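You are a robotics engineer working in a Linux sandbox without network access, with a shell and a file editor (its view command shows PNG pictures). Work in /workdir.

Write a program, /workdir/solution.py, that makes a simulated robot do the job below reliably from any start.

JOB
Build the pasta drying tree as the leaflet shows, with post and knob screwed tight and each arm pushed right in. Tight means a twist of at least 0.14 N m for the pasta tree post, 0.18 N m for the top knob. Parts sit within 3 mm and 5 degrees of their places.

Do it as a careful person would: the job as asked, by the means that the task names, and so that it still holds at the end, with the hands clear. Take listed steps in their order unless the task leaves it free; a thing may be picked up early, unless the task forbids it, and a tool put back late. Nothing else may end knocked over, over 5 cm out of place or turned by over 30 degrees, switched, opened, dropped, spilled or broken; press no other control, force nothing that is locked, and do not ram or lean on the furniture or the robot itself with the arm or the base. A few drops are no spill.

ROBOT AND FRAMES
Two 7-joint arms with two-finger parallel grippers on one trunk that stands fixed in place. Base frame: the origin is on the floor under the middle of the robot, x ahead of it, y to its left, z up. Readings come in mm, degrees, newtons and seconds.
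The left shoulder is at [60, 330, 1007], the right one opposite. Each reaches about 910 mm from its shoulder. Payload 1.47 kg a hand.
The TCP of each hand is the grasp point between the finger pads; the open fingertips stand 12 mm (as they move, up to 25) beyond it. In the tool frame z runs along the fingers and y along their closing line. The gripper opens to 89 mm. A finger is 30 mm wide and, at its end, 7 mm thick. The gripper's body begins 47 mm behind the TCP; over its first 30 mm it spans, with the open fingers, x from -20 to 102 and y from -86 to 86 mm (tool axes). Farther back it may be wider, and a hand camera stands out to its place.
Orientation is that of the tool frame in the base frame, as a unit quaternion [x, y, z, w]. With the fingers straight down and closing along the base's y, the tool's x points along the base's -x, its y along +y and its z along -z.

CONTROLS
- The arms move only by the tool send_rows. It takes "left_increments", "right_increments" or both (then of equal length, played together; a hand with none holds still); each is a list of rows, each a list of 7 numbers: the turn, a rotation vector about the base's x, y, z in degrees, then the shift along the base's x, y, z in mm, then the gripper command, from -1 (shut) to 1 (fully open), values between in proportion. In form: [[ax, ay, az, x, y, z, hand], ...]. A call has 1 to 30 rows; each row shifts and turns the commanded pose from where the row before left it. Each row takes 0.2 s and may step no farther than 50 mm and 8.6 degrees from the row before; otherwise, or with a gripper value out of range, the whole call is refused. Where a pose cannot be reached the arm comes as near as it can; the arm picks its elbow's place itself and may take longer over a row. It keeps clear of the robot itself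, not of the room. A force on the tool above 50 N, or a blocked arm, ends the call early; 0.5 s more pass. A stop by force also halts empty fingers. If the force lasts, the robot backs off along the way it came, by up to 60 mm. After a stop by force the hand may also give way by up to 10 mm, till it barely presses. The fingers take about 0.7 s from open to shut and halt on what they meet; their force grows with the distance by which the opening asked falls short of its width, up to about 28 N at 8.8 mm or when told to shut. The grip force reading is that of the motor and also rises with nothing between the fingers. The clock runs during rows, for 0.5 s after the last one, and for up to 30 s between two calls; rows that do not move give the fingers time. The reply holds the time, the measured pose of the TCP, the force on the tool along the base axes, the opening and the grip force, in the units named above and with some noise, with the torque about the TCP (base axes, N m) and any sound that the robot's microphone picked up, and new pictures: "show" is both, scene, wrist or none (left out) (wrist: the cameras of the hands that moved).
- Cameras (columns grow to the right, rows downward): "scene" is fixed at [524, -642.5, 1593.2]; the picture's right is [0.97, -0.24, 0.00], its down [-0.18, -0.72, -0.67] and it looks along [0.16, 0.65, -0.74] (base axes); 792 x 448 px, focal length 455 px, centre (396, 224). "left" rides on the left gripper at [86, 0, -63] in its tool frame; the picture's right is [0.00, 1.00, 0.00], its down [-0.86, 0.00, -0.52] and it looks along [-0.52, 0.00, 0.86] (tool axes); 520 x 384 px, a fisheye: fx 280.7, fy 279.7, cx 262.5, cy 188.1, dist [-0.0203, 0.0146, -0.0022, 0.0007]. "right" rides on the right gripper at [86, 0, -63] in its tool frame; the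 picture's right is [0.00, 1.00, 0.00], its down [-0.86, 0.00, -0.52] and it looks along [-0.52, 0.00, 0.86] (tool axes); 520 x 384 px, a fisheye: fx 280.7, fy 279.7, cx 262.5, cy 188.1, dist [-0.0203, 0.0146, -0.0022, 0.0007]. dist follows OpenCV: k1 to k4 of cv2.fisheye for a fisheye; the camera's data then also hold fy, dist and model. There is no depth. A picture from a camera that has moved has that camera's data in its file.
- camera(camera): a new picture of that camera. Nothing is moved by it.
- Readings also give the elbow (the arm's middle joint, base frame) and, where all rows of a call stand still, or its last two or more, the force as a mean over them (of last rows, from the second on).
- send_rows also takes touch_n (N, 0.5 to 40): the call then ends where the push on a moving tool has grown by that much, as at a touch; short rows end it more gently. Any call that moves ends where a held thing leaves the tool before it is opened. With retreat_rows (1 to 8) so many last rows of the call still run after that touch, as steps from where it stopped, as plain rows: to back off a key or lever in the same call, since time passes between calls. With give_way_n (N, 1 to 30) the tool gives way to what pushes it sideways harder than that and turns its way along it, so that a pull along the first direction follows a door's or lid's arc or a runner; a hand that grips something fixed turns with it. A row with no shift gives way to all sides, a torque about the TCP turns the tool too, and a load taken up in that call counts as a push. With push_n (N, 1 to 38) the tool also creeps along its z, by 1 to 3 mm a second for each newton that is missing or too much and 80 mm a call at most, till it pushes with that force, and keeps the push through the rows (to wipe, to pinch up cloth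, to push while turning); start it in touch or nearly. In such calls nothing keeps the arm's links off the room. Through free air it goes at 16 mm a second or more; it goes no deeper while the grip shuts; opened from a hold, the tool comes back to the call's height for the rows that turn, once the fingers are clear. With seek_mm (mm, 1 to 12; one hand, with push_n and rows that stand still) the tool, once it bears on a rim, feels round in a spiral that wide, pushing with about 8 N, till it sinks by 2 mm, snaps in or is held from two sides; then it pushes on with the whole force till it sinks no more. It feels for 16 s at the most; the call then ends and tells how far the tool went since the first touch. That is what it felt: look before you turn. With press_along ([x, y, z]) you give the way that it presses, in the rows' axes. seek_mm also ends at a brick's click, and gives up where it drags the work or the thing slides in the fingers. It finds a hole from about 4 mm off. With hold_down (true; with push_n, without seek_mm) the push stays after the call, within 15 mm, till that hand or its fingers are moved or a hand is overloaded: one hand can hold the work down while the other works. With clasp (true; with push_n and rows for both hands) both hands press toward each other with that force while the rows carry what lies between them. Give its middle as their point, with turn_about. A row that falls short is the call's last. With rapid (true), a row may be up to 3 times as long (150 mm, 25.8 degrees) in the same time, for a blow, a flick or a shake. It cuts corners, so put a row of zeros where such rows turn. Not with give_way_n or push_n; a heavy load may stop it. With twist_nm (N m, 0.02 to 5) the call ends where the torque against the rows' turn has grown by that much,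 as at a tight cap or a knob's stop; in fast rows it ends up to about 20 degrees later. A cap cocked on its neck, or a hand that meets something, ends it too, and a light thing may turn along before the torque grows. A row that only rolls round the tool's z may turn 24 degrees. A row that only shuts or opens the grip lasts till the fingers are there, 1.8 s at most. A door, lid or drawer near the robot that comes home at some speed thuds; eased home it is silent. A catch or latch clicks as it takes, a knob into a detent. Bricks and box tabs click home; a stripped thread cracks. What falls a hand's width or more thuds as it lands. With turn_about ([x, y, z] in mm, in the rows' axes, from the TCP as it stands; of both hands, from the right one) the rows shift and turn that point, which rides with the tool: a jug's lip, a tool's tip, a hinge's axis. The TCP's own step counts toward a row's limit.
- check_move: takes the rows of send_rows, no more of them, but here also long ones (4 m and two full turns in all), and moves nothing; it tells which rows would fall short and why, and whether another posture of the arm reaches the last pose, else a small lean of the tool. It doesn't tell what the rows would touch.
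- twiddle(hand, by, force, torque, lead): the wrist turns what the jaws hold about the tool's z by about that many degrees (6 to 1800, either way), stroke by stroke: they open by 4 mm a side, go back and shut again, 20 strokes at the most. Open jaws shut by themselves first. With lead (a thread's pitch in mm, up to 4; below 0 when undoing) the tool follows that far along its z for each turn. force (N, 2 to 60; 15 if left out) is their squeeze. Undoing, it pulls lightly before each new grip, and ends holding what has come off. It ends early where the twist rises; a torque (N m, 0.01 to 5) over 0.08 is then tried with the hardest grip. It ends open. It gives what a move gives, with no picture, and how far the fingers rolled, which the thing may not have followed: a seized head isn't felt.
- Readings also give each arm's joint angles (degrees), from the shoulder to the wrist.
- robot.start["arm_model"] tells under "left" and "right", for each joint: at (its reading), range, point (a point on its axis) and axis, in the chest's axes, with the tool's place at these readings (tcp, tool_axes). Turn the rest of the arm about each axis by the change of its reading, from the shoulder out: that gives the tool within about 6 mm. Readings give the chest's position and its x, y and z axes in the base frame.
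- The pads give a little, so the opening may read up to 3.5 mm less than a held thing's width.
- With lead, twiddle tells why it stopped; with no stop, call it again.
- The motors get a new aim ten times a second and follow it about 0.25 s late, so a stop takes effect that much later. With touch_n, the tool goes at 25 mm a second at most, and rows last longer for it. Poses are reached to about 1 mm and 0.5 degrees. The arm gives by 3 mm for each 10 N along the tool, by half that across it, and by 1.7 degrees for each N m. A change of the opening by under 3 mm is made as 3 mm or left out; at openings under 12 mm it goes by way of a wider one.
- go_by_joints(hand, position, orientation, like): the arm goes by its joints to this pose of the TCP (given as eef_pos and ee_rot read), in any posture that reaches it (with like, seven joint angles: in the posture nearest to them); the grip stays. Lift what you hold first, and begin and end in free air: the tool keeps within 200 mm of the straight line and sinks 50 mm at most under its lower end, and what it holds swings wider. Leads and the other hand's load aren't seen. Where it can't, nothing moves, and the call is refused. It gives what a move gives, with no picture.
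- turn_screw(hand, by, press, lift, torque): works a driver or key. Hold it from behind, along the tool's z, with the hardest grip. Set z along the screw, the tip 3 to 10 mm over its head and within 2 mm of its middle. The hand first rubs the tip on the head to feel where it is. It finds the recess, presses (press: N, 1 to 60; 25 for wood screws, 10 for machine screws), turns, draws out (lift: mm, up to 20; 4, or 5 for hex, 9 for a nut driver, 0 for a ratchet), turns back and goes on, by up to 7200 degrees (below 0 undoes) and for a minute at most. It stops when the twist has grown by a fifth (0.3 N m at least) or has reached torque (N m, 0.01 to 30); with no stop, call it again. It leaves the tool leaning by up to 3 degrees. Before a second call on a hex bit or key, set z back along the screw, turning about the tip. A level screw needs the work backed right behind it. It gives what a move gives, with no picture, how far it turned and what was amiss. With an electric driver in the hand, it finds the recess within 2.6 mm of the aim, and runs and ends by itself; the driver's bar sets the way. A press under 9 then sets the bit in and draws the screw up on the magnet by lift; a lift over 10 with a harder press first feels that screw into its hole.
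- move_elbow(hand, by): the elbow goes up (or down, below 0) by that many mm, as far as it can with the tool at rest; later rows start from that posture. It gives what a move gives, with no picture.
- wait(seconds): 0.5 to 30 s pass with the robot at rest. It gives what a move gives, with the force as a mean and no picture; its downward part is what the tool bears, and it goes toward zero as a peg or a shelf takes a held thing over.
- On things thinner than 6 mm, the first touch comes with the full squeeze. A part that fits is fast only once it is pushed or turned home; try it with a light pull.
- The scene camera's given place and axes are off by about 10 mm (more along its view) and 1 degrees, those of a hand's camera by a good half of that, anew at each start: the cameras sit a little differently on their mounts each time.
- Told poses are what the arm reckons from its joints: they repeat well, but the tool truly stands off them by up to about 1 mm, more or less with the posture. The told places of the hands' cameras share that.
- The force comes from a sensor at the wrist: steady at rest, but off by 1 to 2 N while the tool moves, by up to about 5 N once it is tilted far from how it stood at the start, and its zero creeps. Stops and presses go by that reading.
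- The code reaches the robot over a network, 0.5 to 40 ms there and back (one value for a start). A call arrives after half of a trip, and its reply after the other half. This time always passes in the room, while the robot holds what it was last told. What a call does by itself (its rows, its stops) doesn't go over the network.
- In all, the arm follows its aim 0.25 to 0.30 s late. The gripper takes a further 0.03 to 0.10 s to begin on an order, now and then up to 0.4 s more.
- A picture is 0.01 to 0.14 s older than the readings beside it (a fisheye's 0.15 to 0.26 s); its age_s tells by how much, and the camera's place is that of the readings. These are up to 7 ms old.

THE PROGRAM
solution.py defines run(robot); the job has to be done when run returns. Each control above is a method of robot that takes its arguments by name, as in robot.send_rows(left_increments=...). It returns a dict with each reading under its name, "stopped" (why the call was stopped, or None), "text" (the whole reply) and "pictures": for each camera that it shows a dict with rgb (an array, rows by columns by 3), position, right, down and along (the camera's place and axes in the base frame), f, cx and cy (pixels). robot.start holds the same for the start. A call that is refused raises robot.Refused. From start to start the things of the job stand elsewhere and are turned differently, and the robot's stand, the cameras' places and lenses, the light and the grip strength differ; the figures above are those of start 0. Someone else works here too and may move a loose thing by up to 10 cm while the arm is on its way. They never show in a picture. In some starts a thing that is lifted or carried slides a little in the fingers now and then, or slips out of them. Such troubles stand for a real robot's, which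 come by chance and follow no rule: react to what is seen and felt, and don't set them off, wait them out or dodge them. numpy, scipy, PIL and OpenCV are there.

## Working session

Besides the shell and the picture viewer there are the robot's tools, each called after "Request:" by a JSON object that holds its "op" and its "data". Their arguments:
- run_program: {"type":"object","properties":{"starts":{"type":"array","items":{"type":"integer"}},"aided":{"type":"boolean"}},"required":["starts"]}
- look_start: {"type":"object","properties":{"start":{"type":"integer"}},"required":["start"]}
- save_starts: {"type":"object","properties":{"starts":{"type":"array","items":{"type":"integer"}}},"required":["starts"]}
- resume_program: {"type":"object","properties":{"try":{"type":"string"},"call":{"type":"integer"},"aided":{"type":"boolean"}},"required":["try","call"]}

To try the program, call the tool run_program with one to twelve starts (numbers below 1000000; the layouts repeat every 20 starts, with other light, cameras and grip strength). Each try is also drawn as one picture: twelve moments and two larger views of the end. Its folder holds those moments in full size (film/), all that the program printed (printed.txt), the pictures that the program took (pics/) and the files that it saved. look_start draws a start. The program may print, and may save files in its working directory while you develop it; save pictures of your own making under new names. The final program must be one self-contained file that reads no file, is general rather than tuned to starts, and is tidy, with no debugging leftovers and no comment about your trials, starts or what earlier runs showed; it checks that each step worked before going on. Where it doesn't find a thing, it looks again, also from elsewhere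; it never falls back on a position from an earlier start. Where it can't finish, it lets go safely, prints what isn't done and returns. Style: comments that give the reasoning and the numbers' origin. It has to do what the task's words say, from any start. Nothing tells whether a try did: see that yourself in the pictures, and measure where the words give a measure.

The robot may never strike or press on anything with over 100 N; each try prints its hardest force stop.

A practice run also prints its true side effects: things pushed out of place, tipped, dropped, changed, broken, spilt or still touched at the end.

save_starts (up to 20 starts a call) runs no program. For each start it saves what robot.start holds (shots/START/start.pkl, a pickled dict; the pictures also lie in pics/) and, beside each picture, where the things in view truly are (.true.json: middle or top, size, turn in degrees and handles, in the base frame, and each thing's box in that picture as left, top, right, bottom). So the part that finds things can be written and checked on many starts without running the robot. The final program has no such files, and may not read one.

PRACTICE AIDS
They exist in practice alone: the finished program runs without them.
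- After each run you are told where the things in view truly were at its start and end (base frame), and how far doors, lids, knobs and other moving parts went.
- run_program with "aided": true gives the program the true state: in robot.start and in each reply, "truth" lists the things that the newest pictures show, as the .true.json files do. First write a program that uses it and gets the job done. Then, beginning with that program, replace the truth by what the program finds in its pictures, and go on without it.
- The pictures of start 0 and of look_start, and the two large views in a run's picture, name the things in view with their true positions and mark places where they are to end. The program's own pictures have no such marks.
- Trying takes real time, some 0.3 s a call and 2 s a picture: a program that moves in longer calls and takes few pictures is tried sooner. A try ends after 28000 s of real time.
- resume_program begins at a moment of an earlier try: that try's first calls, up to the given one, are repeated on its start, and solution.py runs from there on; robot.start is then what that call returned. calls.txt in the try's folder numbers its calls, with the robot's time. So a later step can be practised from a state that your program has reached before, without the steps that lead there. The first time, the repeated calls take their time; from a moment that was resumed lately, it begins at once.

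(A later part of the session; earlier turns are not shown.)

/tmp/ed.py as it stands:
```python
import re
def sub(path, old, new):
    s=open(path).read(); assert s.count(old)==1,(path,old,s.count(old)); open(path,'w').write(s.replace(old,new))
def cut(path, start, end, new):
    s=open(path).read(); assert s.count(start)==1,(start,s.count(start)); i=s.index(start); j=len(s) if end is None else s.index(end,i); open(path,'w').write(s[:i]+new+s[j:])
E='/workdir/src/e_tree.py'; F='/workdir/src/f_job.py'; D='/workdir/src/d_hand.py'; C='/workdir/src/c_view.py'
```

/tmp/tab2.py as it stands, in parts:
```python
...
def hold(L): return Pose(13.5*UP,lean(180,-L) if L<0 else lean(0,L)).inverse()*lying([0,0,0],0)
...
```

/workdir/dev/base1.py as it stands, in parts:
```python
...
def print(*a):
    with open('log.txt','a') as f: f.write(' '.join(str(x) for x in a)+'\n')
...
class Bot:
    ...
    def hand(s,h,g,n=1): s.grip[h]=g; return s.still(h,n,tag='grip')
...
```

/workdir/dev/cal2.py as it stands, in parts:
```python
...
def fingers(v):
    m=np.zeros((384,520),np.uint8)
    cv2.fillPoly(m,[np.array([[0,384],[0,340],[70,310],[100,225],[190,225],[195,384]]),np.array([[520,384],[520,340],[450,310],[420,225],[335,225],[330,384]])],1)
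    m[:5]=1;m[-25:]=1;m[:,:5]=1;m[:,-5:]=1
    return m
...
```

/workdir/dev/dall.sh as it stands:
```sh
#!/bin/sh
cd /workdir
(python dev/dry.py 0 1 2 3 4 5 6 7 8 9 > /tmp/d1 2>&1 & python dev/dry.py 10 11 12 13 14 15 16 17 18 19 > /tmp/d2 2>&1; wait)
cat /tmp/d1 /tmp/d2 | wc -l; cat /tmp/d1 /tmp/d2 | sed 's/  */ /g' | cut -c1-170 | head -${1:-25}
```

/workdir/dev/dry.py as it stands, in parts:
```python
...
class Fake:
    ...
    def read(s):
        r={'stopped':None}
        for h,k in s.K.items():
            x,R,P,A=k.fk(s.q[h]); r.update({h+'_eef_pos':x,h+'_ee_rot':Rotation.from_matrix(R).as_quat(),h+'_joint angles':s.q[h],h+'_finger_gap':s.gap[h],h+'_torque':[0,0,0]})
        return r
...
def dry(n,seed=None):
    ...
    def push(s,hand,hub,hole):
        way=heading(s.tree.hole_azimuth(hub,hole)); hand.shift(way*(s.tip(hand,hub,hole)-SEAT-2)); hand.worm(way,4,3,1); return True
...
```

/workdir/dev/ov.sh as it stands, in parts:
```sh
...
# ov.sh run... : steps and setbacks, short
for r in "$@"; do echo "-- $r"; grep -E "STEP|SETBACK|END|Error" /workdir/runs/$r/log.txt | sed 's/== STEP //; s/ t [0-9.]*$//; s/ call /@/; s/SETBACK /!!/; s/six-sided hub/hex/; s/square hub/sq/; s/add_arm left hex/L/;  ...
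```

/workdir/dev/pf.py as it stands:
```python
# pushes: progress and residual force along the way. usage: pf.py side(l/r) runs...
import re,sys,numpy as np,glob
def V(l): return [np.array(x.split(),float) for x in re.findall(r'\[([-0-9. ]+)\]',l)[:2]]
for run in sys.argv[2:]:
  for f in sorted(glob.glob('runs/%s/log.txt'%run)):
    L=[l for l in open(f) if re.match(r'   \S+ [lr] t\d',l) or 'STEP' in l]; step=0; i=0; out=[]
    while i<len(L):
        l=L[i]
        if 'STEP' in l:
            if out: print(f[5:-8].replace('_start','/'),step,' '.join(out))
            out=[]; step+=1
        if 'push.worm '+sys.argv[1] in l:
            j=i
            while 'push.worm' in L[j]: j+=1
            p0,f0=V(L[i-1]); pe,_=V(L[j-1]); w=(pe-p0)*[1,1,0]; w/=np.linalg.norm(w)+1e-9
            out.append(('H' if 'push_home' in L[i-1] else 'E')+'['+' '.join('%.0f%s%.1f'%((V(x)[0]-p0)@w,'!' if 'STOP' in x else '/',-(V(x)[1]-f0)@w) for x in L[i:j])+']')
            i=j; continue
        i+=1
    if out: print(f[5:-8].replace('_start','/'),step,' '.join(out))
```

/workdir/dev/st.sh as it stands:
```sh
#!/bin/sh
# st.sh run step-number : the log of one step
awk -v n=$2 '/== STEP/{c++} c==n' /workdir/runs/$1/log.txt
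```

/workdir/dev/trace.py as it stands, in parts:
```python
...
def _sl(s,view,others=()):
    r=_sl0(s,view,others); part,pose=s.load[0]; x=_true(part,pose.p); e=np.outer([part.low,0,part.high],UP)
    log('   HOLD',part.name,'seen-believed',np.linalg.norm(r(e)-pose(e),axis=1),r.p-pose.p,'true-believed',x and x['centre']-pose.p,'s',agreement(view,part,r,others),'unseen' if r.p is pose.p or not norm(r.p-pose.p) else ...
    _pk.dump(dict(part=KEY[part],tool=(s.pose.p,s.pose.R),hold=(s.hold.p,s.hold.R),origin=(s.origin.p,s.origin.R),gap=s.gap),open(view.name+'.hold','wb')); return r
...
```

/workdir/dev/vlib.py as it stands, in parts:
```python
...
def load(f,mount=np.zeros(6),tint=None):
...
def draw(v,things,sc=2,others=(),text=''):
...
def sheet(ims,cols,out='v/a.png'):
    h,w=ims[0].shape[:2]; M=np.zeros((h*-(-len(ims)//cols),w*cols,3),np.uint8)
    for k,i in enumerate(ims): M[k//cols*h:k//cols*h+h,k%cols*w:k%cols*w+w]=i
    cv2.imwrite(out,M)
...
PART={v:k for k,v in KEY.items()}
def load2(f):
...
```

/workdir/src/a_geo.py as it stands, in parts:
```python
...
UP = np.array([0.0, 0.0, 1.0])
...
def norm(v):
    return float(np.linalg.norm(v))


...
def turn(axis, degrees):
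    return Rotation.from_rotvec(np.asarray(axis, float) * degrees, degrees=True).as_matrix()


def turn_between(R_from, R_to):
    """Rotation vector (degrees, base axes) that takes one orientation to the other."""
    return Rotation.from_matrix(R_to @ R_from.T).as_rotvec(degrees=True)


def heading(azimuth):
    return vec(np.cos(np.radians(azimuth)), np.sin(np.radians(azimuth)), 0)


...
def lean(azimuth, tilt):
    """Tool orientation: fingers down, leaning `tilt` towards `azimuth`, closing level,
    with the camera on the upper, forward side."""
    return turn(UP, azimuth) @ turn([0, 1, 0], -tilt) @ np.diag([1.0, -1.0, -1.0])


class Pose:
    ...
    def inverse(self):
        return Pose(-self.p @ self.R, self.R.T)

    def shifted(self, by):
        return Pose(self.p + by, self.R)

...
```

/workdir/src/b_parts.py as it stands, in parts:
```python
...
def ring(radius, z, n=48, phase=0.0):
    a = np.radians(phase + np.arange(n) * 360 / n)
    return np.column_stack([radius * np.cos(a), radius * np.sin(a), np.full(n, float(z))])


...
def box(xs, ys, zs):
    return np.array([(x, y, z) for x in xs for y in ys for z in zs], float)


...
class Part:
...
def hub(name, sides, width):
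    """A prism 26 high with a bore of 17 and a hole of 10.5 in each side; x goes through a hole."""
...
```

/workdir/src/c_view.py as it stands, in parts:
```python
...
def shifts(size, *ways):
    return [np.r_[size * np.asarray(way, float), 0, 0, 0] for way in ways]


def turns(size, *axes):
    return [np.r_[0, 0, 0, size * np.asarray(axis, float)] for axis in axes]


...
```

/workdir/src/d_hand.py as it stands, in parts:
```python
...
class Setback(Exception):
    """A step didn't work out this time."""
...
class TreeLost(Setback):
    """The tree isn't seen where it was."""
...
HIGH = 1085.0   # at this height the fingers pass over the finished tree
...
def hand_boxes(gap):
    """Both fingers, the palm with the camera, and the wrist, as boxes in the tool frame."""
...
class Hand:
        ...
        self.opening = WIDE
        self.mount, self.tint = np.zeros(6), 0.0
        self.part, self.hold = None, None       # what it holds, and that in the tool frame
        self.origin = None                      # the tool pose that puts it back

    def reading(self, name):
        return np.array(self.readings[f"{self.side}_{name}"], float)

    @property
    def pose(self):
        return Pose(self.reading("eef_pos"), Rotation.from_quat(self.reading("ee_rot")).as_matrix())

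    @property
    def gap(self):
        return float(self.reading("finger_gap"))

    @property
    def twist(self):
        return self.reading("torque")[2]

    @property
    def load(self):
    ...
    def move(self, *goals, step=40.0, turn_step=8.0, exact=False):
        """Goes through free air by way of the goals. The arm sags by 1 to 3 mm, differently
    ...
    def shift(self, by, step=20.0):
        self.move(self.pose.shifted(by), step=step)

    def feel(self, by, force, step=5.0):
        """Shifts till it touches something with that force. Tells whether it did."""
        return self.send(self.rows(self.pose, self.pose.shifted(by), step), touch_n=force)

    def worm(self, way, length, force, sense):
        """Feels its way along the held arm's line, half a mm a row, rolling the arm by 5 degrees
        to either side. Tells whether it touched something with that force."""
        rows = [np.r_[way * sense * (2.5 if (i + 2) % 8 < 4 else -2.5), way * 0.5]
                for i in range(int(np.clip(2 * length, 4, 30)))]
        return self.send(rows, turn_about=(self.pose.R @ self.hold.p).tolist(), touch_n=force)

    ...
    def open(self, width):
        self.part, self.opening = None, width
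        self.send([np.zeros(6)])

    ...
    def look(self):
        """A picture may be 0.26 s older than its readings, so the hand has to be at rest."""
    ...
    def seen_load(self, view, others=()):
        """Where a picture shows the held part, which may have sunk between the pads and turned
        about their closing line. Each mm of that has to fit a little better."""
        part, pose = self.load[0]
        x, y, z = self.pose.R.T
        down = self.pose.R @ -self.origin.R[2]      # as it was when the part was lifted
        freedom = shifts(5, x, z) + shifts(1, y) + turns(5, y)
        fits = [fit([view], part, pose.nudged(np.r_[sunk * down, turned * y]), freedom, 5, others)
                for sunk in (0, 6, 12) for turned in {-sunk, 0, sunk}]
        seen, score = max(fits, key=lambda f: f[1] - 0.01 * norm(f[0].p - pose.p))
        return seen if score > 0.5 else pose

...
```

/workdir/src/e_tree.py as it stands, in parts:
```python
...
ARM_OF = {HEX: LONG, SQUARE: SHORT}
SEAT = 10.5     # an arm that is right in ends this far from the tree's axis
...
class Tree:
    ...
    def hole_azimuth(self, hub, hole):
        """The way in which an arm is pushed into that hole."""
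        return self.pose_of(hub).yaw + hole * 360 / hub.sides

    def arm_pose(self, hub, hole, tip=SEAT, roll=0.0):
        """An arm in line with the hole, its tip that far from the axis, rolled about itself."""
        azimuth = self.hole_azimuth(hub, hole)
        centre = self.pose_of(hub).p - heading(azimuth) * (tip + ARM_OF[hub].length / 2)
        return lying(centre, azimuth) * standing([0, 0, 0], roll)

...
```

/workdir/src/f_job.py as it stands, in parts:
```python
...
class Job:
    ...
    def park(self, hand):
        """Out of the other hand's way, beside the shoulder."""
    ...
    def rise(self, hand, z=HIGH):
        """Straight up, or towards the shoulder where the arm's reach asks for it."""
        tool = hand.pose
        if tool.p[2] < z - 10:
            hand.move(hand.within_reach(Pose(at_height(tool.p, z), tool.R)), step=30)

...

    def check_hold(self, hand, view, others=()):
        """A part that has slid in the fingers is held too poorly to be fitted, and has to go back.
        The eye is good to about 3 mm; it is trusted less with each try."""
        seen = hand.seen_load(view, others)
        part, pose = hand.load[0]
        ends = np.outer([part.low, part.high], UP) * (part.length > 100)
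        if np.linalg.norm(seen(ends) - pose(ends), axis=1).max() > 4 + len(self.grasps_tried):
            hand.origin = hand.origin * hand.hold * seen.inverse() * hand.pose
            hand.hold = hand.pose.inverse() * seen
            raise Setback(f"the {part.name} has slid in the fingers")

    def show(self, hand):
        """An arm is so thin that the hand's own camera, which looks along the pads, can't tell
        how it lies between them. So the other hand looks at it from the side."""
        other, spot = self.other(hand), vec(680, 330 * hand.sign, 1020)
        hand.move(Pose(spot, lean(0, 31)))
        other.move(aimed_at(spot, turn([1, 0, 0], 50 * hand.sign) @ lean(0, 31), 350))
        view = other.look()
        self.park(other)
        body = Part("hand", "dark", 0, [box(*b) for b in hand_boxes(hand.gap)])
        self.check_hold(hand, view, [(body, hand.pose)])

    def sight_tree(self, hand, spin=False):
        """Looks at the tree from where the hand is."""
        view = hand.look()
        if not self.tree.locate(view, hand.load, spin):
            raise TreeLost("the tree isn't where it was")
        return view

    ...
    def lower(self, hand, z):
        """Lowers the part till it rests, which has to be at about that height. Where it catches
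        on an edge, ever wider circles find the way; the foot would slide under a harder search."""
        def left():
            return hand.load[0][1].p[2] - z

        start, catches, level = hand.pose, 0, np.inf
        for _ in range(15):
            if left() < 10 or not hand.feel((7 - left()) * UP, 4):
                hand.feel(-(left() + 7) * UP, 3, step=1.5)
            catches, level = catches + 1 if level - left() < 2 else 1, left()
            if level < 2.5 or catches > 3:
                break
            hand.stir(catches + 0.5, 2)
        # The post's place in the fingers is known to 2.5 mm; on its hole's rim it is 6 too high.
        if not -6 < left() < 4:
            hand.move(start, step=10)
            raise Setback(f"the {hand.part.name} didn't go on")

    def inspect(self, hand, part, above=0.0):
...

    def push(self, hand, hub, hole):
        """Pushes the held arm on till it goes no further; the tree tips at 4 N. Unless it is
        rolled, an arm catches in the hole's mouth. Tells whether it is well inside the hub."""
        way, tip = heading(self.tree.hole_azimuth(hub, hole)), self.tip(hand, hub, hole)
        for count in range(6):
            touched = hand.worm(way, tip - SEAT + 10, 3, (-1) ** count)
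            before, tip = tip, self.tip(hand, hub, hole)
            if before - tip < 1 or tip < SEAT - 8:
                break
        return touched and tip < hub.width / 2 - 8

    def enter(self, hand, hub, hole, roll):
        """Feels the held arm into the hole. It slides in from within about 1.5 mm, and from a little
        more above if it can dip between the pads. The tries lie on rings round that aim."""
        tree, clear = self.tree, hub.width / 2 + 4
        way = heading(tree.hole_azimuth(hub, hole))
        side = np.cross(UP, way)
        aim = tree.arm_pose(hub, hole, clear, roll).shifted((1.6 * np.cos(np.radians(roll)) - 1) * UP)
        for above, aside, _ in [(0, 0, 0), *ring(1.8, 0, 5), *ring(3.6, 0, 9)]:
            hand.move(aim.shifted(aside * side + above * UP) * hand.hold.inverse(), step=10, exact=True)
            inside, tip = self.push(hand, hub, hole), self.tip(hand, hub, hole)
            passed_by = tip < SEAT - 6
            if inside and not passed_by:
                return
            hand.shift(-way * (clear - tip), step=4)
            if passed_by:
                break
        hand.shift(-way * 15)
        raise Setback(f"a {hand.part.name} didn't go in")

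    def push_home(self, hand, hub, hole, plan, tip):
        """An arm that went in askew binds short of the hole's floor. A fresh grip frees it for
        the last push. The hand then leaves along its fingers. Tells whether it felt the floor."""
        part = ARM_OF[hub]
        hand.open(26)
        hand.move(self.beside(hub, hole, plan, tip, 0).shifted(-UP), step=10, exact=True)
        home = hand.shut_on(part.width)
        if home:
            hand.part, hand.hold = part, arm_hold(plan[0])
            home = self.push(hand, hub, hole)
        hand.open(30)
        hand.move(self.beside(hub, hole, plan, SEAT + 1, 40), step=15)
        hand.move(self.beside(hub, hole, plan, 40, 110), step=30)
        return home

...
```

```bash
cd /workdir && python dev/pf.py l '038_*' | cut -c1-200; grep -h HOLD runs/038_start*/log.txt | awk '{print}' | python -c "
import sys,re,numpy as np
for k in ('post','six','square','spacer','knob','long','short'):
    pass
L=sys.stdin.read().split('\n')
for k in ('post','six','square','spacer','knob','long','short'):
    A=[(np.array(re.findall(r'\[([-0-9. ]+)\]',l)[0].split(),float),l) for l in L if 'HOLD '+k in l]
    m=sorted((a.max() if k in('post','long','short') else a[1]) for a,l in A); print(k,len(A),np.round(m[-14:],1),'median',np.median(m),'unseen',sum('unseen' in l for a,l in A))
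"
```

```text
038/17 12 E[15/-0.2 21!0.5 21!0.2] H[1!-0.1]
038/17 13 E[14/-0.4 21!0.7 22!1.1] H[1!0.1]
038/17 14 E[6!-0.2 13!0.0 19!-0.8 20!0.2] H[0!1.9]
038/17 15 E[9!0.4 11!-0.0 18!0.3 18!0.3] H[1!2.7]
038/17 16 E[13/-0.3 21!1.2 21!1.7] H[1!0.2]
038/17 17 E[15/-0.3 20!1.2 20!0.6] H[1!0.4]
038/19 13 E[16/0.0 23!1.9 23!2.5] H[1!0.2]
038/19 15 E[15/0.8 22!0.5 22!0.8] H[0!-0.1]
038/19 16 E[7!0.6 21/0.2 22!0.8] H[1!0.6]
038/19 17 E[14/0.2 20!1.0 20!1.1] H[0!-0.9]
038/19 18 E[5!0.8 15!-0.5 20!0.9 20!0.2] H[1!-0.7]
038/19 19 E[5!1.0 5!0.1] E[5!0.9 20/1.1 20!1.3] H[1!0.2]
038/22 12 E[15/-0.1 23!1.1 23!0.8] H[1!0.2]
038/22 13 E[16/0.2 22!0.8 22!0.3] H[1!-0.1]
038/22 14 E[5!2.0 11!-0.3 12!-0.2 20!-0.2 20!0.4] H[1!1.7]
038/22 15 E[6!-0.5 19/-0.6 20!1.2 20!1.3] H[0!1.3]
038/22 16 E[12!-0.8 17!0.2 18!0.2 19!0.2 19!-0.0] H[0!2.4]
038/22 17 E[4!1.2 19!0.4 19!1.1] H[1!0.7]
038/23 12 E[9!-0.3 22!1.1 22!2.6] H[0!0.2]
038/23 13 E[6!1.0 20/0.3 21!0.2] H[0!0.0]
038/23 14 E[13/-0.2 22!1.1 22!1.1] H[1!2.0]
038/23 15 E[14/0.2 22!1.5 22!2.6] H[1!0.4]
038/23 16 E[6!0.4 6!0.5] E[5!0.8 6!2.6] E[6!0.1 6!0.4] E[6!0.4 6!0.1] E[6!0.4 21/0.2 21!0.6] H[0!0.2]
038/23 18 E[6!-0.5 21!-0.0 21!0.8] H[1!0.7]
038/24 12 E[15/0.0 21!1.2 21!1.1] H[0!0.2]
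038/24 13 E[8!-0.3 19!0.2 23!0.5 23!0.6] H[0!0.2]
038/24 14 E[13/0.3 21!1.9 21!0.9] H[1!2.1]
038/24 15 E[7!-0.2 19/-0.2 21!0.7 21!1.3] H[2!0.7]
038/24 16 E[14/-0.4 20!0.1 20!0.4] H[1!0.3]
038/24 17 E[15/-0.5 17!0.1 20!0.4 20!0.5] H[1!0.8]
038/27 12 E[7!-0.2 21/-0.0 21!0.4] H[1!-0.1]
038/27 13 E[6!0.6 8!0.3 10!-0.2 13!-0.0 22!0.9 22!0.5] H[1!1.1]
038/27 14 E[14/0.2 18!-0.5 20!0.1 20!1.1] H[1!-0.1]
038/27 15 E[10!-0.1 14!-0.6 19!-0.5 22!0.7 22!1.1] H[1!0.2]
038/27 16 E[14/-0.5 16!-0.2 20!0.9 20!1.1] H[1!0.2]
038/27 17 E[4!0.4 5!-0.7] E[5!0.1 4!0.2] E[5!1.2 20/-0.1 20!1.5] H[1!-0.0]
038/28 12 E[6!0.2 11!0.1 21!0.7 21!0.8] H[1!0.6]
038/28 13 E[13/0.1 22!0.6 22!2.3] H[0!0.1]
038/28 14 E[7!0.6 21!0.6 21!1.2] H[1!1.3]
038/28 15 E[11!-0.0 20!0.1 21!1.9] H[1!0.5]
038/28 16 E[7!-0.3 19/-0.0 21!0.6 21!0.8] H[0!0.5]
038/28 17 E[16/0.4 21!0.4 21!0.9] H[1!0.7]
038/32 12 E[15/0.2 22!1.2 22!1.6] H[1!0.5] H[0!-0.0]
038/32 13 E[13/0.1 22!0.7 22!1.7] H[0!0.8]
038/32 14 E[14/-0.2 21!1.3 21!1.4] H[1!0.3]
038/32 15 E[7!-0.3 21/1.0 22!1.1] H[0!0.5]
038/32 16 E[5!0.1 18/-0.0 20!1.3 20!1.7] H[1!2.2]
038/32 17 E[14/0.4 19!1.3 19!0.9] H[1!0.5]
038/33 12 E[12!0.4 21!0.5 21!1.0] H[1!-0.2]
038/33 13 E[16/-0.0 21!1.0 21!2.7] H[0!1.1]
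038/33 14 E[15/0.2 21!1.2 21!1.4] H[1!1.0]
038/33 15 E[15/0.0 20!2.7 20!2.1] H[1!0.4]
038/33 16 E[15/0.0 21!0.7 21!1.2] H[1!-0.6]
038/33 17 E[15/-0.6 16!0.1] H[2!0.2 2!0.2]
038/35 12 E[15/0.1 21!0.8 22!3.4] H[1!-0.2]
038/35 13 E[13/0.2 20!3.4 20!2.0] H[1!0.4]
038/35 14 E[9!0.4 10!-0.5] E[5!1.2 5!0.9] E[7!-0.4 20!2.0 20!1.9] H[1!0.4]
038/35 15 E[15/0.0 17!0.3 21!0.7 21!1.1] H[0!1.0]
038/35 16 E[13/0.6 21!1.0 21!0.7] H[1!0.2]
038/35 17 E[15/0.1 21!0.5 21!0.7] H[1!-0.3]
038/37 12 E[15/0.2 21!1.0 21!3.1] H[1!-0.1]
038/37 13 E[15/0.1 22!0.4 22!0.4] H[0!0.8]
038/37 14 E[14/-0.0 21!1.2 21!2.2] H[0!2.1]
038/37 15 E[14/0.4 17!-0.3 18!0.4 21!0.9 21!1.7] H[1!0.3]
038/37 16 E[15/0.6 20!-0.4 21!0.8] H[0!0.4]
038/37 17 E[15/0.3 21!0.8 21!0.8] H[0!-0.4]
038/39 12 E[13!-0.1 15!-0.3 22!0.9 22!1.0] H[1!0.2]
038/39 13 E[12!-0.5 20!0.5 20!0.2] H[1!0.4]
038/39 14 E[7!-0.3 21/0.5 21!1.3] H[1!1.3]
038/39 15 E[15/0.2 20!0.8 20!0.9] H[0!0.5] H[1!1.0] H[0!0.1]
038/39 16 E[5!1.8 6!0.3] E[6!-0.1 18/-0.3 20!0.7 20!0.8] H[1!0.6] H[0!-0.3]
038/39 17 E[6!0.2 17!-0.2 20!0.7 20!2.8] H[1!0.1]
post 12 [0.8 0.8 1.2 1.3 1.4 1.5 1.5 1.6 1.8 2.1 3.  3.1] median 1.5 unseen 0
six 12 [0.  0.3 0.5 0.5 0.6 0.7 0.8 0.8 0.9 1.1 1.2 1.5] median 0.75 unseen 1
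square 12 [0.7 0.8 0.8 0.9 1.1 1.3 1.4 2.  2.  2.1 3.  3.7] median 1.35 unseen 0
spacer 12 [0.3 0.4 0.4 0.5 0.5 0.5 0.6 0.8 1.3 1.3 1.7 3.9] median 0.55 unseen 0
knob 12 [0.1 0.2 0.3 0.3 0.5 0.6 0.7 0.8 1.  1.3 2.3 2.5] median 0.6499999999999999 unseen 0
long 74 [4.  4.  4.1 4.1 4.2 4.3 4.4 4.4 4.4 4.5 4.5 4.7 5.  5.1] median 2.9 unseen 0
short 47 [2.2 2.3 2.4 2.4 2.5 2.6 2.6 2.7 2.9 3.2 3.9 4.  7.5 7.9] median 1.6 unseen 0
```

```bash
cd /workdir && for s in 17 19 35 37 39 22 23 24 27 28 32 33; do echo $s; grep -h "HOLD \(long\|short\)" runs/038_start$s/log.txt | sed 's/   HOLD //; s/ arm seen-believed//; s/true-believed//; s/  */ /g' | awk 'NR<=2 || NR==6 || NR==8 || /[5-9]\.[0-9][] ]/' | cut -c1-90; done; dev/st.sh 038_start35 19 | grep -E "HOLD|held-true|locate|shut_on|pick.move|show.move|rise|come_down"  | cut -c1-150;  dev/st.sh 038_start35 21 | grep -E "HOLD|held-true|locate"  | cut -c1-150
```

```text
17
long [3.4 2.4 3. ] [-1. 2.2 -0.4] [ 0.8 -0.6 0.3] s 0.62 
long [1.5 1.7 2. ] [-0.5 1.3 -1. ] [ 0.4 -1. 0.4] s 0.62 
long [1.7 2.3 3.1] [ 0.4 1.5 -1.6] [ 0.7 -0.7 -0. ] s 0.55 
19
long [3.9 4.1 4.5] [ 3.2 2.2 -1.5] [1.2 1. 0.1] s 0.66 
long [5. 3.7 2.9] [ 2. 2.2 -2.2] [0.3 0.5 0.6] s 0.62 
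long [3.5 3.4 3.3] [ 2.9 1.4 -1.1] [0.8 1.2 0.5] s 0.69 
short [2. 1. 0.3] [ 0.4 -0. -0.9] [0.2 1.5 0.3] s 0.98 
short [7.9 3. 2. ] [-0. -0.4 -3. ] [-1.3 1.2 -1.4] s 1.00 
35
long [1.6 2.3 3. ] [ 0.2 -0.9 2.1] [ 0.4 -0.2 0.1] s 0.65 
long [1.6 2. 2.6] [-1.2 -1. 1.3] [-0.5 -0.3 -0.3] s 0.62 
long [1.8 1.8 1.7] [ 1.1 1.2 -0.8] [0.9 0.5 0.1] s 0.59 
short [4. 1.4 1.8] [ 0.9 -0.3 -1.1] [ 0.6 0. -0.9] s 1.00 
short [7.5 3.1 1.9] [ 0.7 -0.9 -2.8] [ 0.3 0.9 -1.3] s 1.00 
37
long [2. 2. 2.1] [1.9 0.4 0.6] [ 0.2 -0.7 0.1] s 0.61 
long [2.9 2.2 3.1] [2.2 0.2 0.4] [ 1.1 -0.8 -1.4] s 0.73 
long [3.9 3.9 4. ] [ 1.9 3.2 -1.3] [ 1.1 -0.2 -0.2] s 0.66 
short [1. 1. 1.1] [-0.7 -0.7 -0.3] [-0.8 -0.1 0.7] s 0.89 
39
long [3.8 3.6 3.8] [2. 3. 0.3] [ 1. -0.2 0.4] s 0.75 
long [3.1 2.8 3.7] [1.4 2.4 0.6] [ 0.7 -0.4 0.6] s 0.76 
long [3.1 3. 3.2] [ 2. 2.2 -0.4] [ 0.2 0.2 -0.1] s 0.72 
short [1.1 0.7 0.3] [-0.2 -0.2 -0.6] [-0.2 0.4 0.1] s 1.00 
22
long [2.4 2.3 2.4] [-0.4 2.3 -0. ] [-0.3 -0.1 -0.1] s 0.91 
long [1.4 1.6 1.8] [-0.5 1.2 1. ] [-0.1 -0.2 0.7] s 0.87 
long [2.5 2.6 2.7] [-0.3 2.5 -0.6] [-0.6 0.5 -0.4] s 0.87 
23
long [2.3 1.6 1. ] [ 0.6 0.4 -1.4] [ 0.4 -0.9 0.1] s 0.83 
long [2.7 2.1 1.5] [ 0.8 1. -1.7] [ 0.4 0. -0.8] s 0.77 
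long [5.1 2.2 2.3] [ 0.1 1.5 -1.6] [ 0.6 0. -0.6] s 0.79 
short [2.6 2.2 1.9] [ 0. -1.1 -2. ] [ 0.4 1. -0.6] s 1.00 
24
long [1.6 1.8 2.2] [-0.4 1.5 -1. ] [1. 0. 0.6] s 0.62 
long [2.9 2.8 2.6] [-0.1 2. -1.9] [ 1.4 -0.2 -0.2] s 0.59 
long [2.3 0.4 1.9] [-0.1 0.4 0.2] [ 0.8 -0.2 0.1] s 0.64 
short [1.8 1.8 1.8] [ 0.2 -1.7 0.1] [ 0.8 -0.5 -0.1] s 0.89 
27
long [1.8 1.5 1.2] [ 1.1 -0.4 0.9] [ 0. -0. -0.5] s 0.86 
long [1.3 1.4 1.5] [ 0.7 -0.4 1.1] [-0.4 0.8 -0. ] s 0.71 
long [1.5 1.6 1.9] [1.4 0.5 0.6] [ 0.1 0.7 -0.3] s 0.87 
short [1.8 1.9 2.3] [ 0. -1.8 0.7] [-0.5 0.6 0.7] s 1.00 
28
long [4.5 4.6 4.7] [-2. 4. -1.3] [-0.5 0.5 -0.6] s 0.74 
long [4.5 4.4 4.5] [-2.1 3.9 -0.3] [-0.2 0. 0.2] s 0.66 
long [3.6 3.7 4.1] [-1.6 3.2 -0.7] [0.4 0.7 0.3] s 0.77 
short [1.1 1.2 1.5] [-0.1 -1.1 0.5] [-0.4 -1.4 -0.4] s 0.99 
32
long [1.3 1.3 1.3] [ 1. 0.9 -0. ] [-0.1 -0.3 -0.2] s 0.87 
long [1.4 1.3 1.3] [ 0.6 1. -0.5] [ 0.1 -0.1 0. ] s 0.89 
long [0.7 0.6 0.6] [0.3 0.5 0.1] [0.4 0.3 0.2] s 0.93 
short [1.6 1.6 1.5] [ 1. -1. -0.7] [0.4 0.2 0.2] s 0.84 
33
long [2.3 2.3 2.3] [ 1.4 1.3 -1.3] [ 0.4 -0.9 -0. ] s 0.64 
long [2.6 2.2 3.5] [1.3 1.6 0.9] [-0.3 -0.4 -0.1] s 0.68 
long [2.5 2.7 3. ] [ 1.5 1.5 -1.8] [ 0. -0.7 0.3] s 0.75 
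short [1.3 1.6 2. ] [ 1.1 -0.2 -1.1] [-0. 0.8 0.8] s 0.96 
   pick.move r t1480 [ 622.4 -312.   829.7] az2.0 F [-2.  -0.1  0.8] Tz-0.01 g23.6 J -8 18 8 129 -12 7 9 
   take.shut_on r t1487 [ 621.9 -311.9  774.3] az1.8 F [-1.8  0.   0.7] Tz-0.02 g9.6 J -2 26 2 128 -15 0 12 
   pick.move r t1491 [ 621.2 -311.2 1000. ] az1.8 F [-0.9 -0.1  0.2] Tz-0.02 g9.6 J -15 1 17 117 -1 38 0 
   show.move r t1492 [ 680.6 -329.6 1019.6] az0.2 F [-1.8 -0.4  0.7] Tz0.01 g9.6 J -15 8 15 110 -4 30 2 
   show.move l t1496 [ 640.9 -134.2 1184. ] az0.6 F [0.7 1.  1.7] Tz-0.12 g88.7 J 26 20 13 82 20 23 37 
   HOLD short arm seen-believed [4.  1.4 1.8] [ 0.9 -0.3 -1.1] true-believed [ 0.6  0.  -0.9] s 1.00 
   rise.move r t1502 [ 680.5 -329.8 1084.5] az0.2 F [-1.7 -0.4  0.7] Tz0.00 g9.6 J -15 5 15 103 -2 40 1 
   come_down.move r t1506 [ 530.9   21.  1095. ] az88.2 F [-2.  -2.1  1.8] Tz0.08 g9.6 J 6 -8 28 130 -16 3 -47 
   held-true [-1.1 -0.8  1.4] ztop [1075.0, 1096.0] tilt 38 yaw 92.00
   locate True by [0.9 0. ] 0.0 err [ 0.7 -0.2] -0.6 s 0.91
   rise.move r t1641 [ 632.6  156.6 1084.2] az88.4 F [-1.6 -2.1  1.5] Tz0.10 g9.6 J 27 25 16 86 -34 22 -33 
   rise.move r t1656 [ 621.6 -312.  1084.7] az1.7 F [-1.2 -0.4  0.1] Tz0.00 g25.7 J 6 0 -4 106 0 52 0 
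   locate True by [0.2 0.5] 0.1 err [-0.3 -0.2] 0.1 s 0.73
   locate True by [-0.2 -0.4] 0.0 err [-0.5 -0.5] 0.1 s 0.76
   HOLD short arm seen-believed [1.4 1.1 1. ] [ 1.  -0.2 -0.4] true-believed [0.7 1.  0.3] s 1.00 
   held-true [-0.3 -0.5  0.5] ztop [1077.0, 1093.0] tilt 36 yaw 89.00
   locate True by [0.7 0.2] 0.0 err [ 0.2 -0.3] 0.1 s 0.91
```

```bash
cd /workdir && cat > dev/t9.py <<'EOF'
# side views of the held arm with the fit drawn in: t9.py run/look ...
exec(open('dev/vlib.py').read())
class H(Hand):
    def __init__(s,d): s.t=Pose(*d['tool']); s.part=PART[d['part']]; s.hold=Pose(*d['hold']); s.origin=Pose(*d['origin']); s.g=d['gap']
    pose=property(lambda s:s.t)
    gap=property(lambda s:s.g)
def get(f):
    v=load2(f); h=H(pickle.load(open(v.name[:-4].rsplit('/',1)[0]+'/'+v.name[:-4].rsplit('/',1)[1]+'.hold','rb')))
    body=[(Part("hand","dark",0,[box(*b) for b in hand_boxes(h.gap)]),h.pose)]
    return v,h,body
if __name__=='__main__' and len(sys.argv)>1:
    ims=[]
    for f in sys.argv[1:]:
        v,h,body=get('runs/'+f); p=h.seen_load(v,body)
        ims.append(draw(v,[(h.part,p)],2,body)[130:630,270:770])
    sheet(ims,3)
EOF
ls runs/038_start17/*show.pkl | head -3;  ls runs/038_start23/*show.pkl runs/038_start24/*show.pkl runs/038_start35/*show.pkl | tr '\n' ' '
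```

```text
runs/038_start17/064_show.pkl
runs/038_start17/070_show.pkl
runs/038_start17/076_show.pkl
runs/038_start23/065_show.pkl runs/038_start23/071_show.pkl runs/038_start23/077_show.pkl runs/038_start23/083_show.pkl runs/038_start23/089_show.pkl runs/038_start23/095_show.pkl runs/038_start23/099_show.pkl runs/038_start23/106_show.pkl runs/038_start23/112_show.pkl runs/038_start23/118_show.pkl runs/038_start23/124_show.pkl runs/038_start24/064_show.pkl runs/038_start24/070_show.pkl runs/038_start24/076_show.pkl runs/038_start24/082_show.pkl runs/038_start24/088_show.pkl runs/038_start24/094_show.pkl runs/038_start24/101_show.pkl runs/038_start24/107_show.pkl runs/038_start24/113_show.pkl runs/038_start24/119_show.pkl runs/038_start35/062_show.pkl runs/038_start35/068_show.pkl runs/038_start35/074_show.pkl runs/038_start35/080_show.pkl runs/038_start35/086_show.pkl runs/038_start35/092_show.pkl runs/038_start35/099_show.pkl runs/038_start35/105_show.pkl runs/038_start35/112_show.pkl runs/038_start35/118_show.pkl runs/038_start35/125_show.pkl runs/038_start35/131_show.pkl runs/038_start35/137_show.pkl 
```

```bash
cd /workdir && python dev/t9.py 038_start17/064 038_start23/095 038_start24/064 038_start35/062 038_start35/105 038_start35/112
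```

```text
(no output)
```

View /workdir/v/a.png

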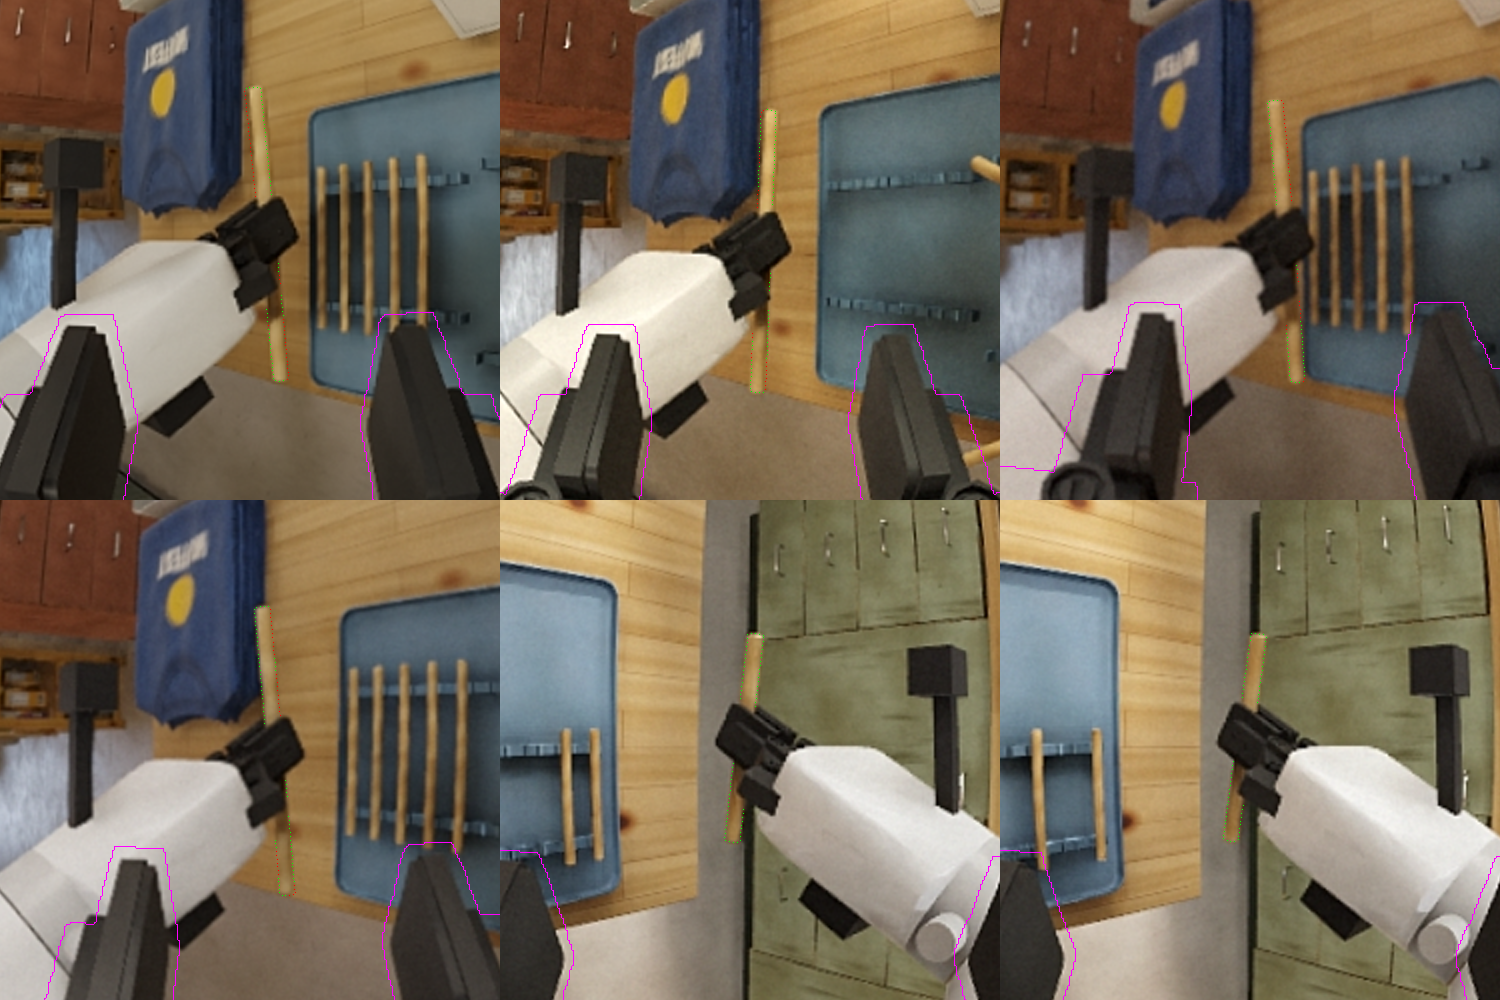

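```bash
cd /workdir && cat > /tmp/e4.py <<'EOF'
exec(open('/tmp/ed.py').read())
sub(D,'''    @property
    def twist(self):''','''    @property
    def force(self):
        return self.reading("ft_force")

    @property
    def twist(self):''')
sub(D,"freedom = shifts(5, x, z) + shifts(1, y) + turns(5, y)\n","""freedom = shifts(5, x, z) + turns(5, y)
        if abs(y @ view.eye.axis) < 0.5:    # seen along the pads, half a mm across them matters
            freedom += shifts(1, y)
""")
cut(F,'    def check_hold(','    def sight_tree(','''    def check_hold(self, hand, view, others=()):
        """A part may slide in the fingers. A small turn is allowed for; after more, the part is
        held too poorly and has to go back. The eye is good to about 4 mm and, with a long part,
        to 1 degree; it is trusted less with each try."""
        seen, tool, doubt = hand.seen_load(view, others), hand.pose, len(self.grasps_tried)
        part, pose = hand.load[0]
        turned = turn_between(pose.R, seen.R) @ tool.R[:, 1] if part.length > 100 else 0
        if norm(seen.p - pose.p) > 5 + doubt or abs(turned) > 4 + doubt:
            hand.origin = hand.origin * hand.hold * seen.inverse() * tool
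            raise Setback(f"the {part.name} has slid in the fingers")
        if abs(turned) > 1.2:
            hand.hold = Pose([0, 0, 0], turn([0, 1, 0], turned)) * hand.hold

    def show(self, hand):
        """An arm is so thin that the hand's own camera, which looks along the pads, can't tell
        how it lies between them. So the other hand looks at it from the side, over the tree's
        top, and so flatly that the table, which has its colour, isn't behind it."""
        other = self.other(hand)
        self.rise(hand)
        hand.move(Pose([680, 330 * hand.sign, HIGH + 25], lean(0, 31)))
        other.move(Pose([640, 120 * hand.sign, 1180], turn([1, 0, 0], 50 * hand.sign) @ lean(0, 31)))
        view = other.look()
        self.park(other)
        body = Part("hand", "dark", 0, [box(*b) for b in hand_boxes(hand.gap)])
        self.check_hold(hand, view, [(body, hand.pose)])

''')
cut(F,'    def push(self, hand, hub, hole):','    def push_home(','''    def push(self, hand, hub, hole):
        """Pushes the held arm on till it goes no further. Unless it is rolled, it catches in the
        hole's mouth. Tells whether it is well inside the hub. The tree tips at 3.8 N, so what is
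        left of one push is taken off the next."""
        way, tip = heading(self.tree.hole_azimuth(hub, hole)), self.tip(hand, hub, hole)
        free, bearing = hand.force, 0.0
        for count in range(6):
            touched = hand.worm(way, tip - SEAT + 10, min(3, 3.5 - bearing), (-1) ** count)
            before, tip, bearing = tip, self.tip(hand, hub, hole), (free - hand.force) @ way
            if before - tip < 1 or bearing > 2 or tip < SEAT - 8:
                break
        return (touched or bearing > 2) and tip < hub.width / 2 - 8

    def enter(self, hand, hub, hole, roll):
        """Feels the held arm into the hole. It slides in from within about 1.5 mm, and from a little
        more above if it can dip between the pads. The tries lie on rings round that aim."""
        tree, clear = self.tree, hub.width / 2 + 4
        way = heading(tree.hole_azimuth(hub, hole))
        side = np.cross(UP, way)
        aim = tree.arm_pose(hub, hole, clear, roll).shifted((1.6 * np.cos(np.radians(roll)) - 1) * UP)
        for above, aside, _ in [(0, 0, 0), *ring(1.8, 0, 5), *ring(3.6, 0, 9)]:
            hand.move(aim.shifted(aside * side + above * UP) * hand.hold.inverse(), step=10, exact=True)
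            free = hand.force
            inside, tip = self.push(hand, hub, hole), self.tip(hand, hub, hole)
            passed_by = tip < SEAT - 8
            if inside and not passed_by:
                return
            hand.shift(-way * (clear - tip), step=4)
            if (hand.force - free) @ way > 2:       # it is fast in the hole, and the tree came along
                hand.open(26)
                raise TreeLost(f"a {ARM_OF[hub].name} stuck in its hole")
            if passed_by:
                break
        hand.shift(-way * 15)
        raise Setback(f"a {hand.part.name} didn't go in")

''')
sub(F,'''            hand.move(start, step=10)
            raise Setback(f"the {hand.part.name} didn't go on")
''','''            part = hand.part
            hand.shift(3 * UP)
            if hand.feel(start.p - hand.pose.p, 6):     # jammed: the tree mustn't be lifted by it
                hand.open(part.width + 20)
            raise Setback(f"the {part.name} didn't go on")
''')
sub('/workdir/dev/dry.py',"h+'_torque':[0,0,0]","h+'_torque':[0,0,0],h+'_ft_force':[0,0,0]")
sub('/workdir/dev/trace.py',"r.p-pose.p,'true-believed'","r.p-pose.p,'ang',float(turn_between(pose.R,r.R)@s.pose.R[:,1]),'true-believed'")
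EOF
python /tmp/e4.py; dev/dall.sh 40; dev/st.sh 038_start35 21 | grep -A14 "push.worm" | cut -c1-150 | head -24
```

```text
8
0 long arm 2 | sv 6 park [107. 2. -92. 109. 3. 40. -2.]
5 finding the foot | sv 8 calibrate [ 62. 23. -45. 120. -76. -12. 88.]
7 the six-sided hub on the post | limit 2 take [ -19. 27. 24. 130. 144. 29. -173.] | speed -49 pick [-25. 18. 41. 132. 69. -0. -89.]
8 the post on the foot | limit 9 lower [ 17. 55. 5. 122. -1. -86. -4.]
8 long arm 3 | sv 9 park [-70. -0. 85. 109. 1. 40. -1.]
10 the post on the foot | err -1 rise [ 41. 22. -31. 113. -97. -16. 97.] | sv 7 rise [ 41. 22. -31. 113. -97. -16. 97.]
11 the post on the foot | sv 8 rise [ 43. 22. -32. 112. -97. -17. 97.]
14 the post on the foot | sv 10 rise [ 17. 19. -3. 120. -68. -8. 62.]
   push.worm r t1787 [ 635.4  134.3 1011.6] az88.5 F [-2.1 -2.1  1.5] Tz0.06 g9.9 J 24 27 14 94 -49 12 -19 STOP stopped in row 16 (right hand): the fo
   push.worm r t1794 [ 633.8  121.  1011.3] az88.5 F [-1.2  0.6  0.9] Tz0.14 g9.9 J 32 25 2 97 -61 5 -7 
   push.worm r t1796 [ 634.4  119.4 1012.2] az88.3 F [-1.7  1.2  0.6] Tz0.14 g9.9 J 28 25 7 98 -51 7 -17 STOP stopped in row 8 (right hand): the force
   push.worm r t1799 [ 635.4  115.8 1013.7] az88.9 F [-1.7  1.9  1.5] Tz0.11 g9.9 J 23 25 13 98 -43 9 -26 STOP stopped in row 13 (right hand): the for
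   push.worm r t1802 [ 635.7  110.8 1015.5] az88.6 F [-2.3  2.   2.2] Tz0.11 g9.9 J 31 24 2 99 -54 3 -14 
   enter.shift r t1804 [ 637.5  137.  1013.1] az88.4 F [-3.4 -4.6 -0.2] Tz-0.11 g9.9 J 34 27 1 94 -54 7 -12 
   enter.shift r t1805 [ 636.8  154.2 1013.7] az88.9 F [-2.2 -1.8  1.7] Tz0.06 g9.9 J 35 29 2 91 -53 8 -13 
SETBACK a short arm didn't go in
   rise.move r t1806 [ 636.9  154.1 1085.7] az88.7 F [-2.5 -2.   1.7] Tz0.04 g9.9 J 29 25 12 88 -42 17 -26 
   NEAR park. [ 75.3  12.8  26.5 100.  133.8 171.7 232.6 298.1]
   park.move r t1810 [ 538.7 -420.4 1084.7] az0.0 F [-1.9 -0.3  0.7] Tz0.00 g9.9 J 10 -21 -20 129 -2 40 -9 
   put_back.move r t1813 [ 624.6 -381.   830.3] az1.8 F [-1.6 -0.6  0.2] Tz0.02 g9.9 J 5 19 -9 127 26 9 -29 
   put_back.move r t1814 [ 624.8 -380.8  830.4] az1.9 F [-1.7 -0.6  0.3] Tz0.02 g9.9 J 5 19 -9 127 26 10 -28 
   put_back.move r t1815 [ 624.3 -381.9  830.7] az1.7 F [-1.3 -0.6  0.7] Tz0.01 g9.9 J 4 19 -8 127 27 10 -30 
   put_back.move r t1816 [ 624.5 -380.5  829.5] az1.8 F [-1.5 -0.7  0.5] Tz0.03 g9.9 J 5 19 -8 127 26 9 -29 
   put_back.feel r t1819 [ 624.6 -381.4  774.9] az1.8 F [-1.4 -0.5  0.9] Tz0.00 g9.9 J 0 27 0 126 35 1 -37 STOP stopped in row 12 (right hand): the fo
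   put_back.open r t1820 [ 624.5 -381.4  774.9] az1.8 F [-1.2 -0.4  0.4] Tz0.01 g25.7 J 0 27 0 126 35 1 -37 
   put_back.move r t1823 [ 624.3 -380.5  999.4] az2.1 F [-1.5 -0.4 -0.1] Tz0.00 g25.7 J 13 3 -20 115 7 39 -12 
   rise.move r t1824 [ 624.5 -380.7 1085.1] az2.1 F [-1.3 -0.4  0.5] Tz0.00 g25.7 J 13 0 -19 104 4 53 -10 
```

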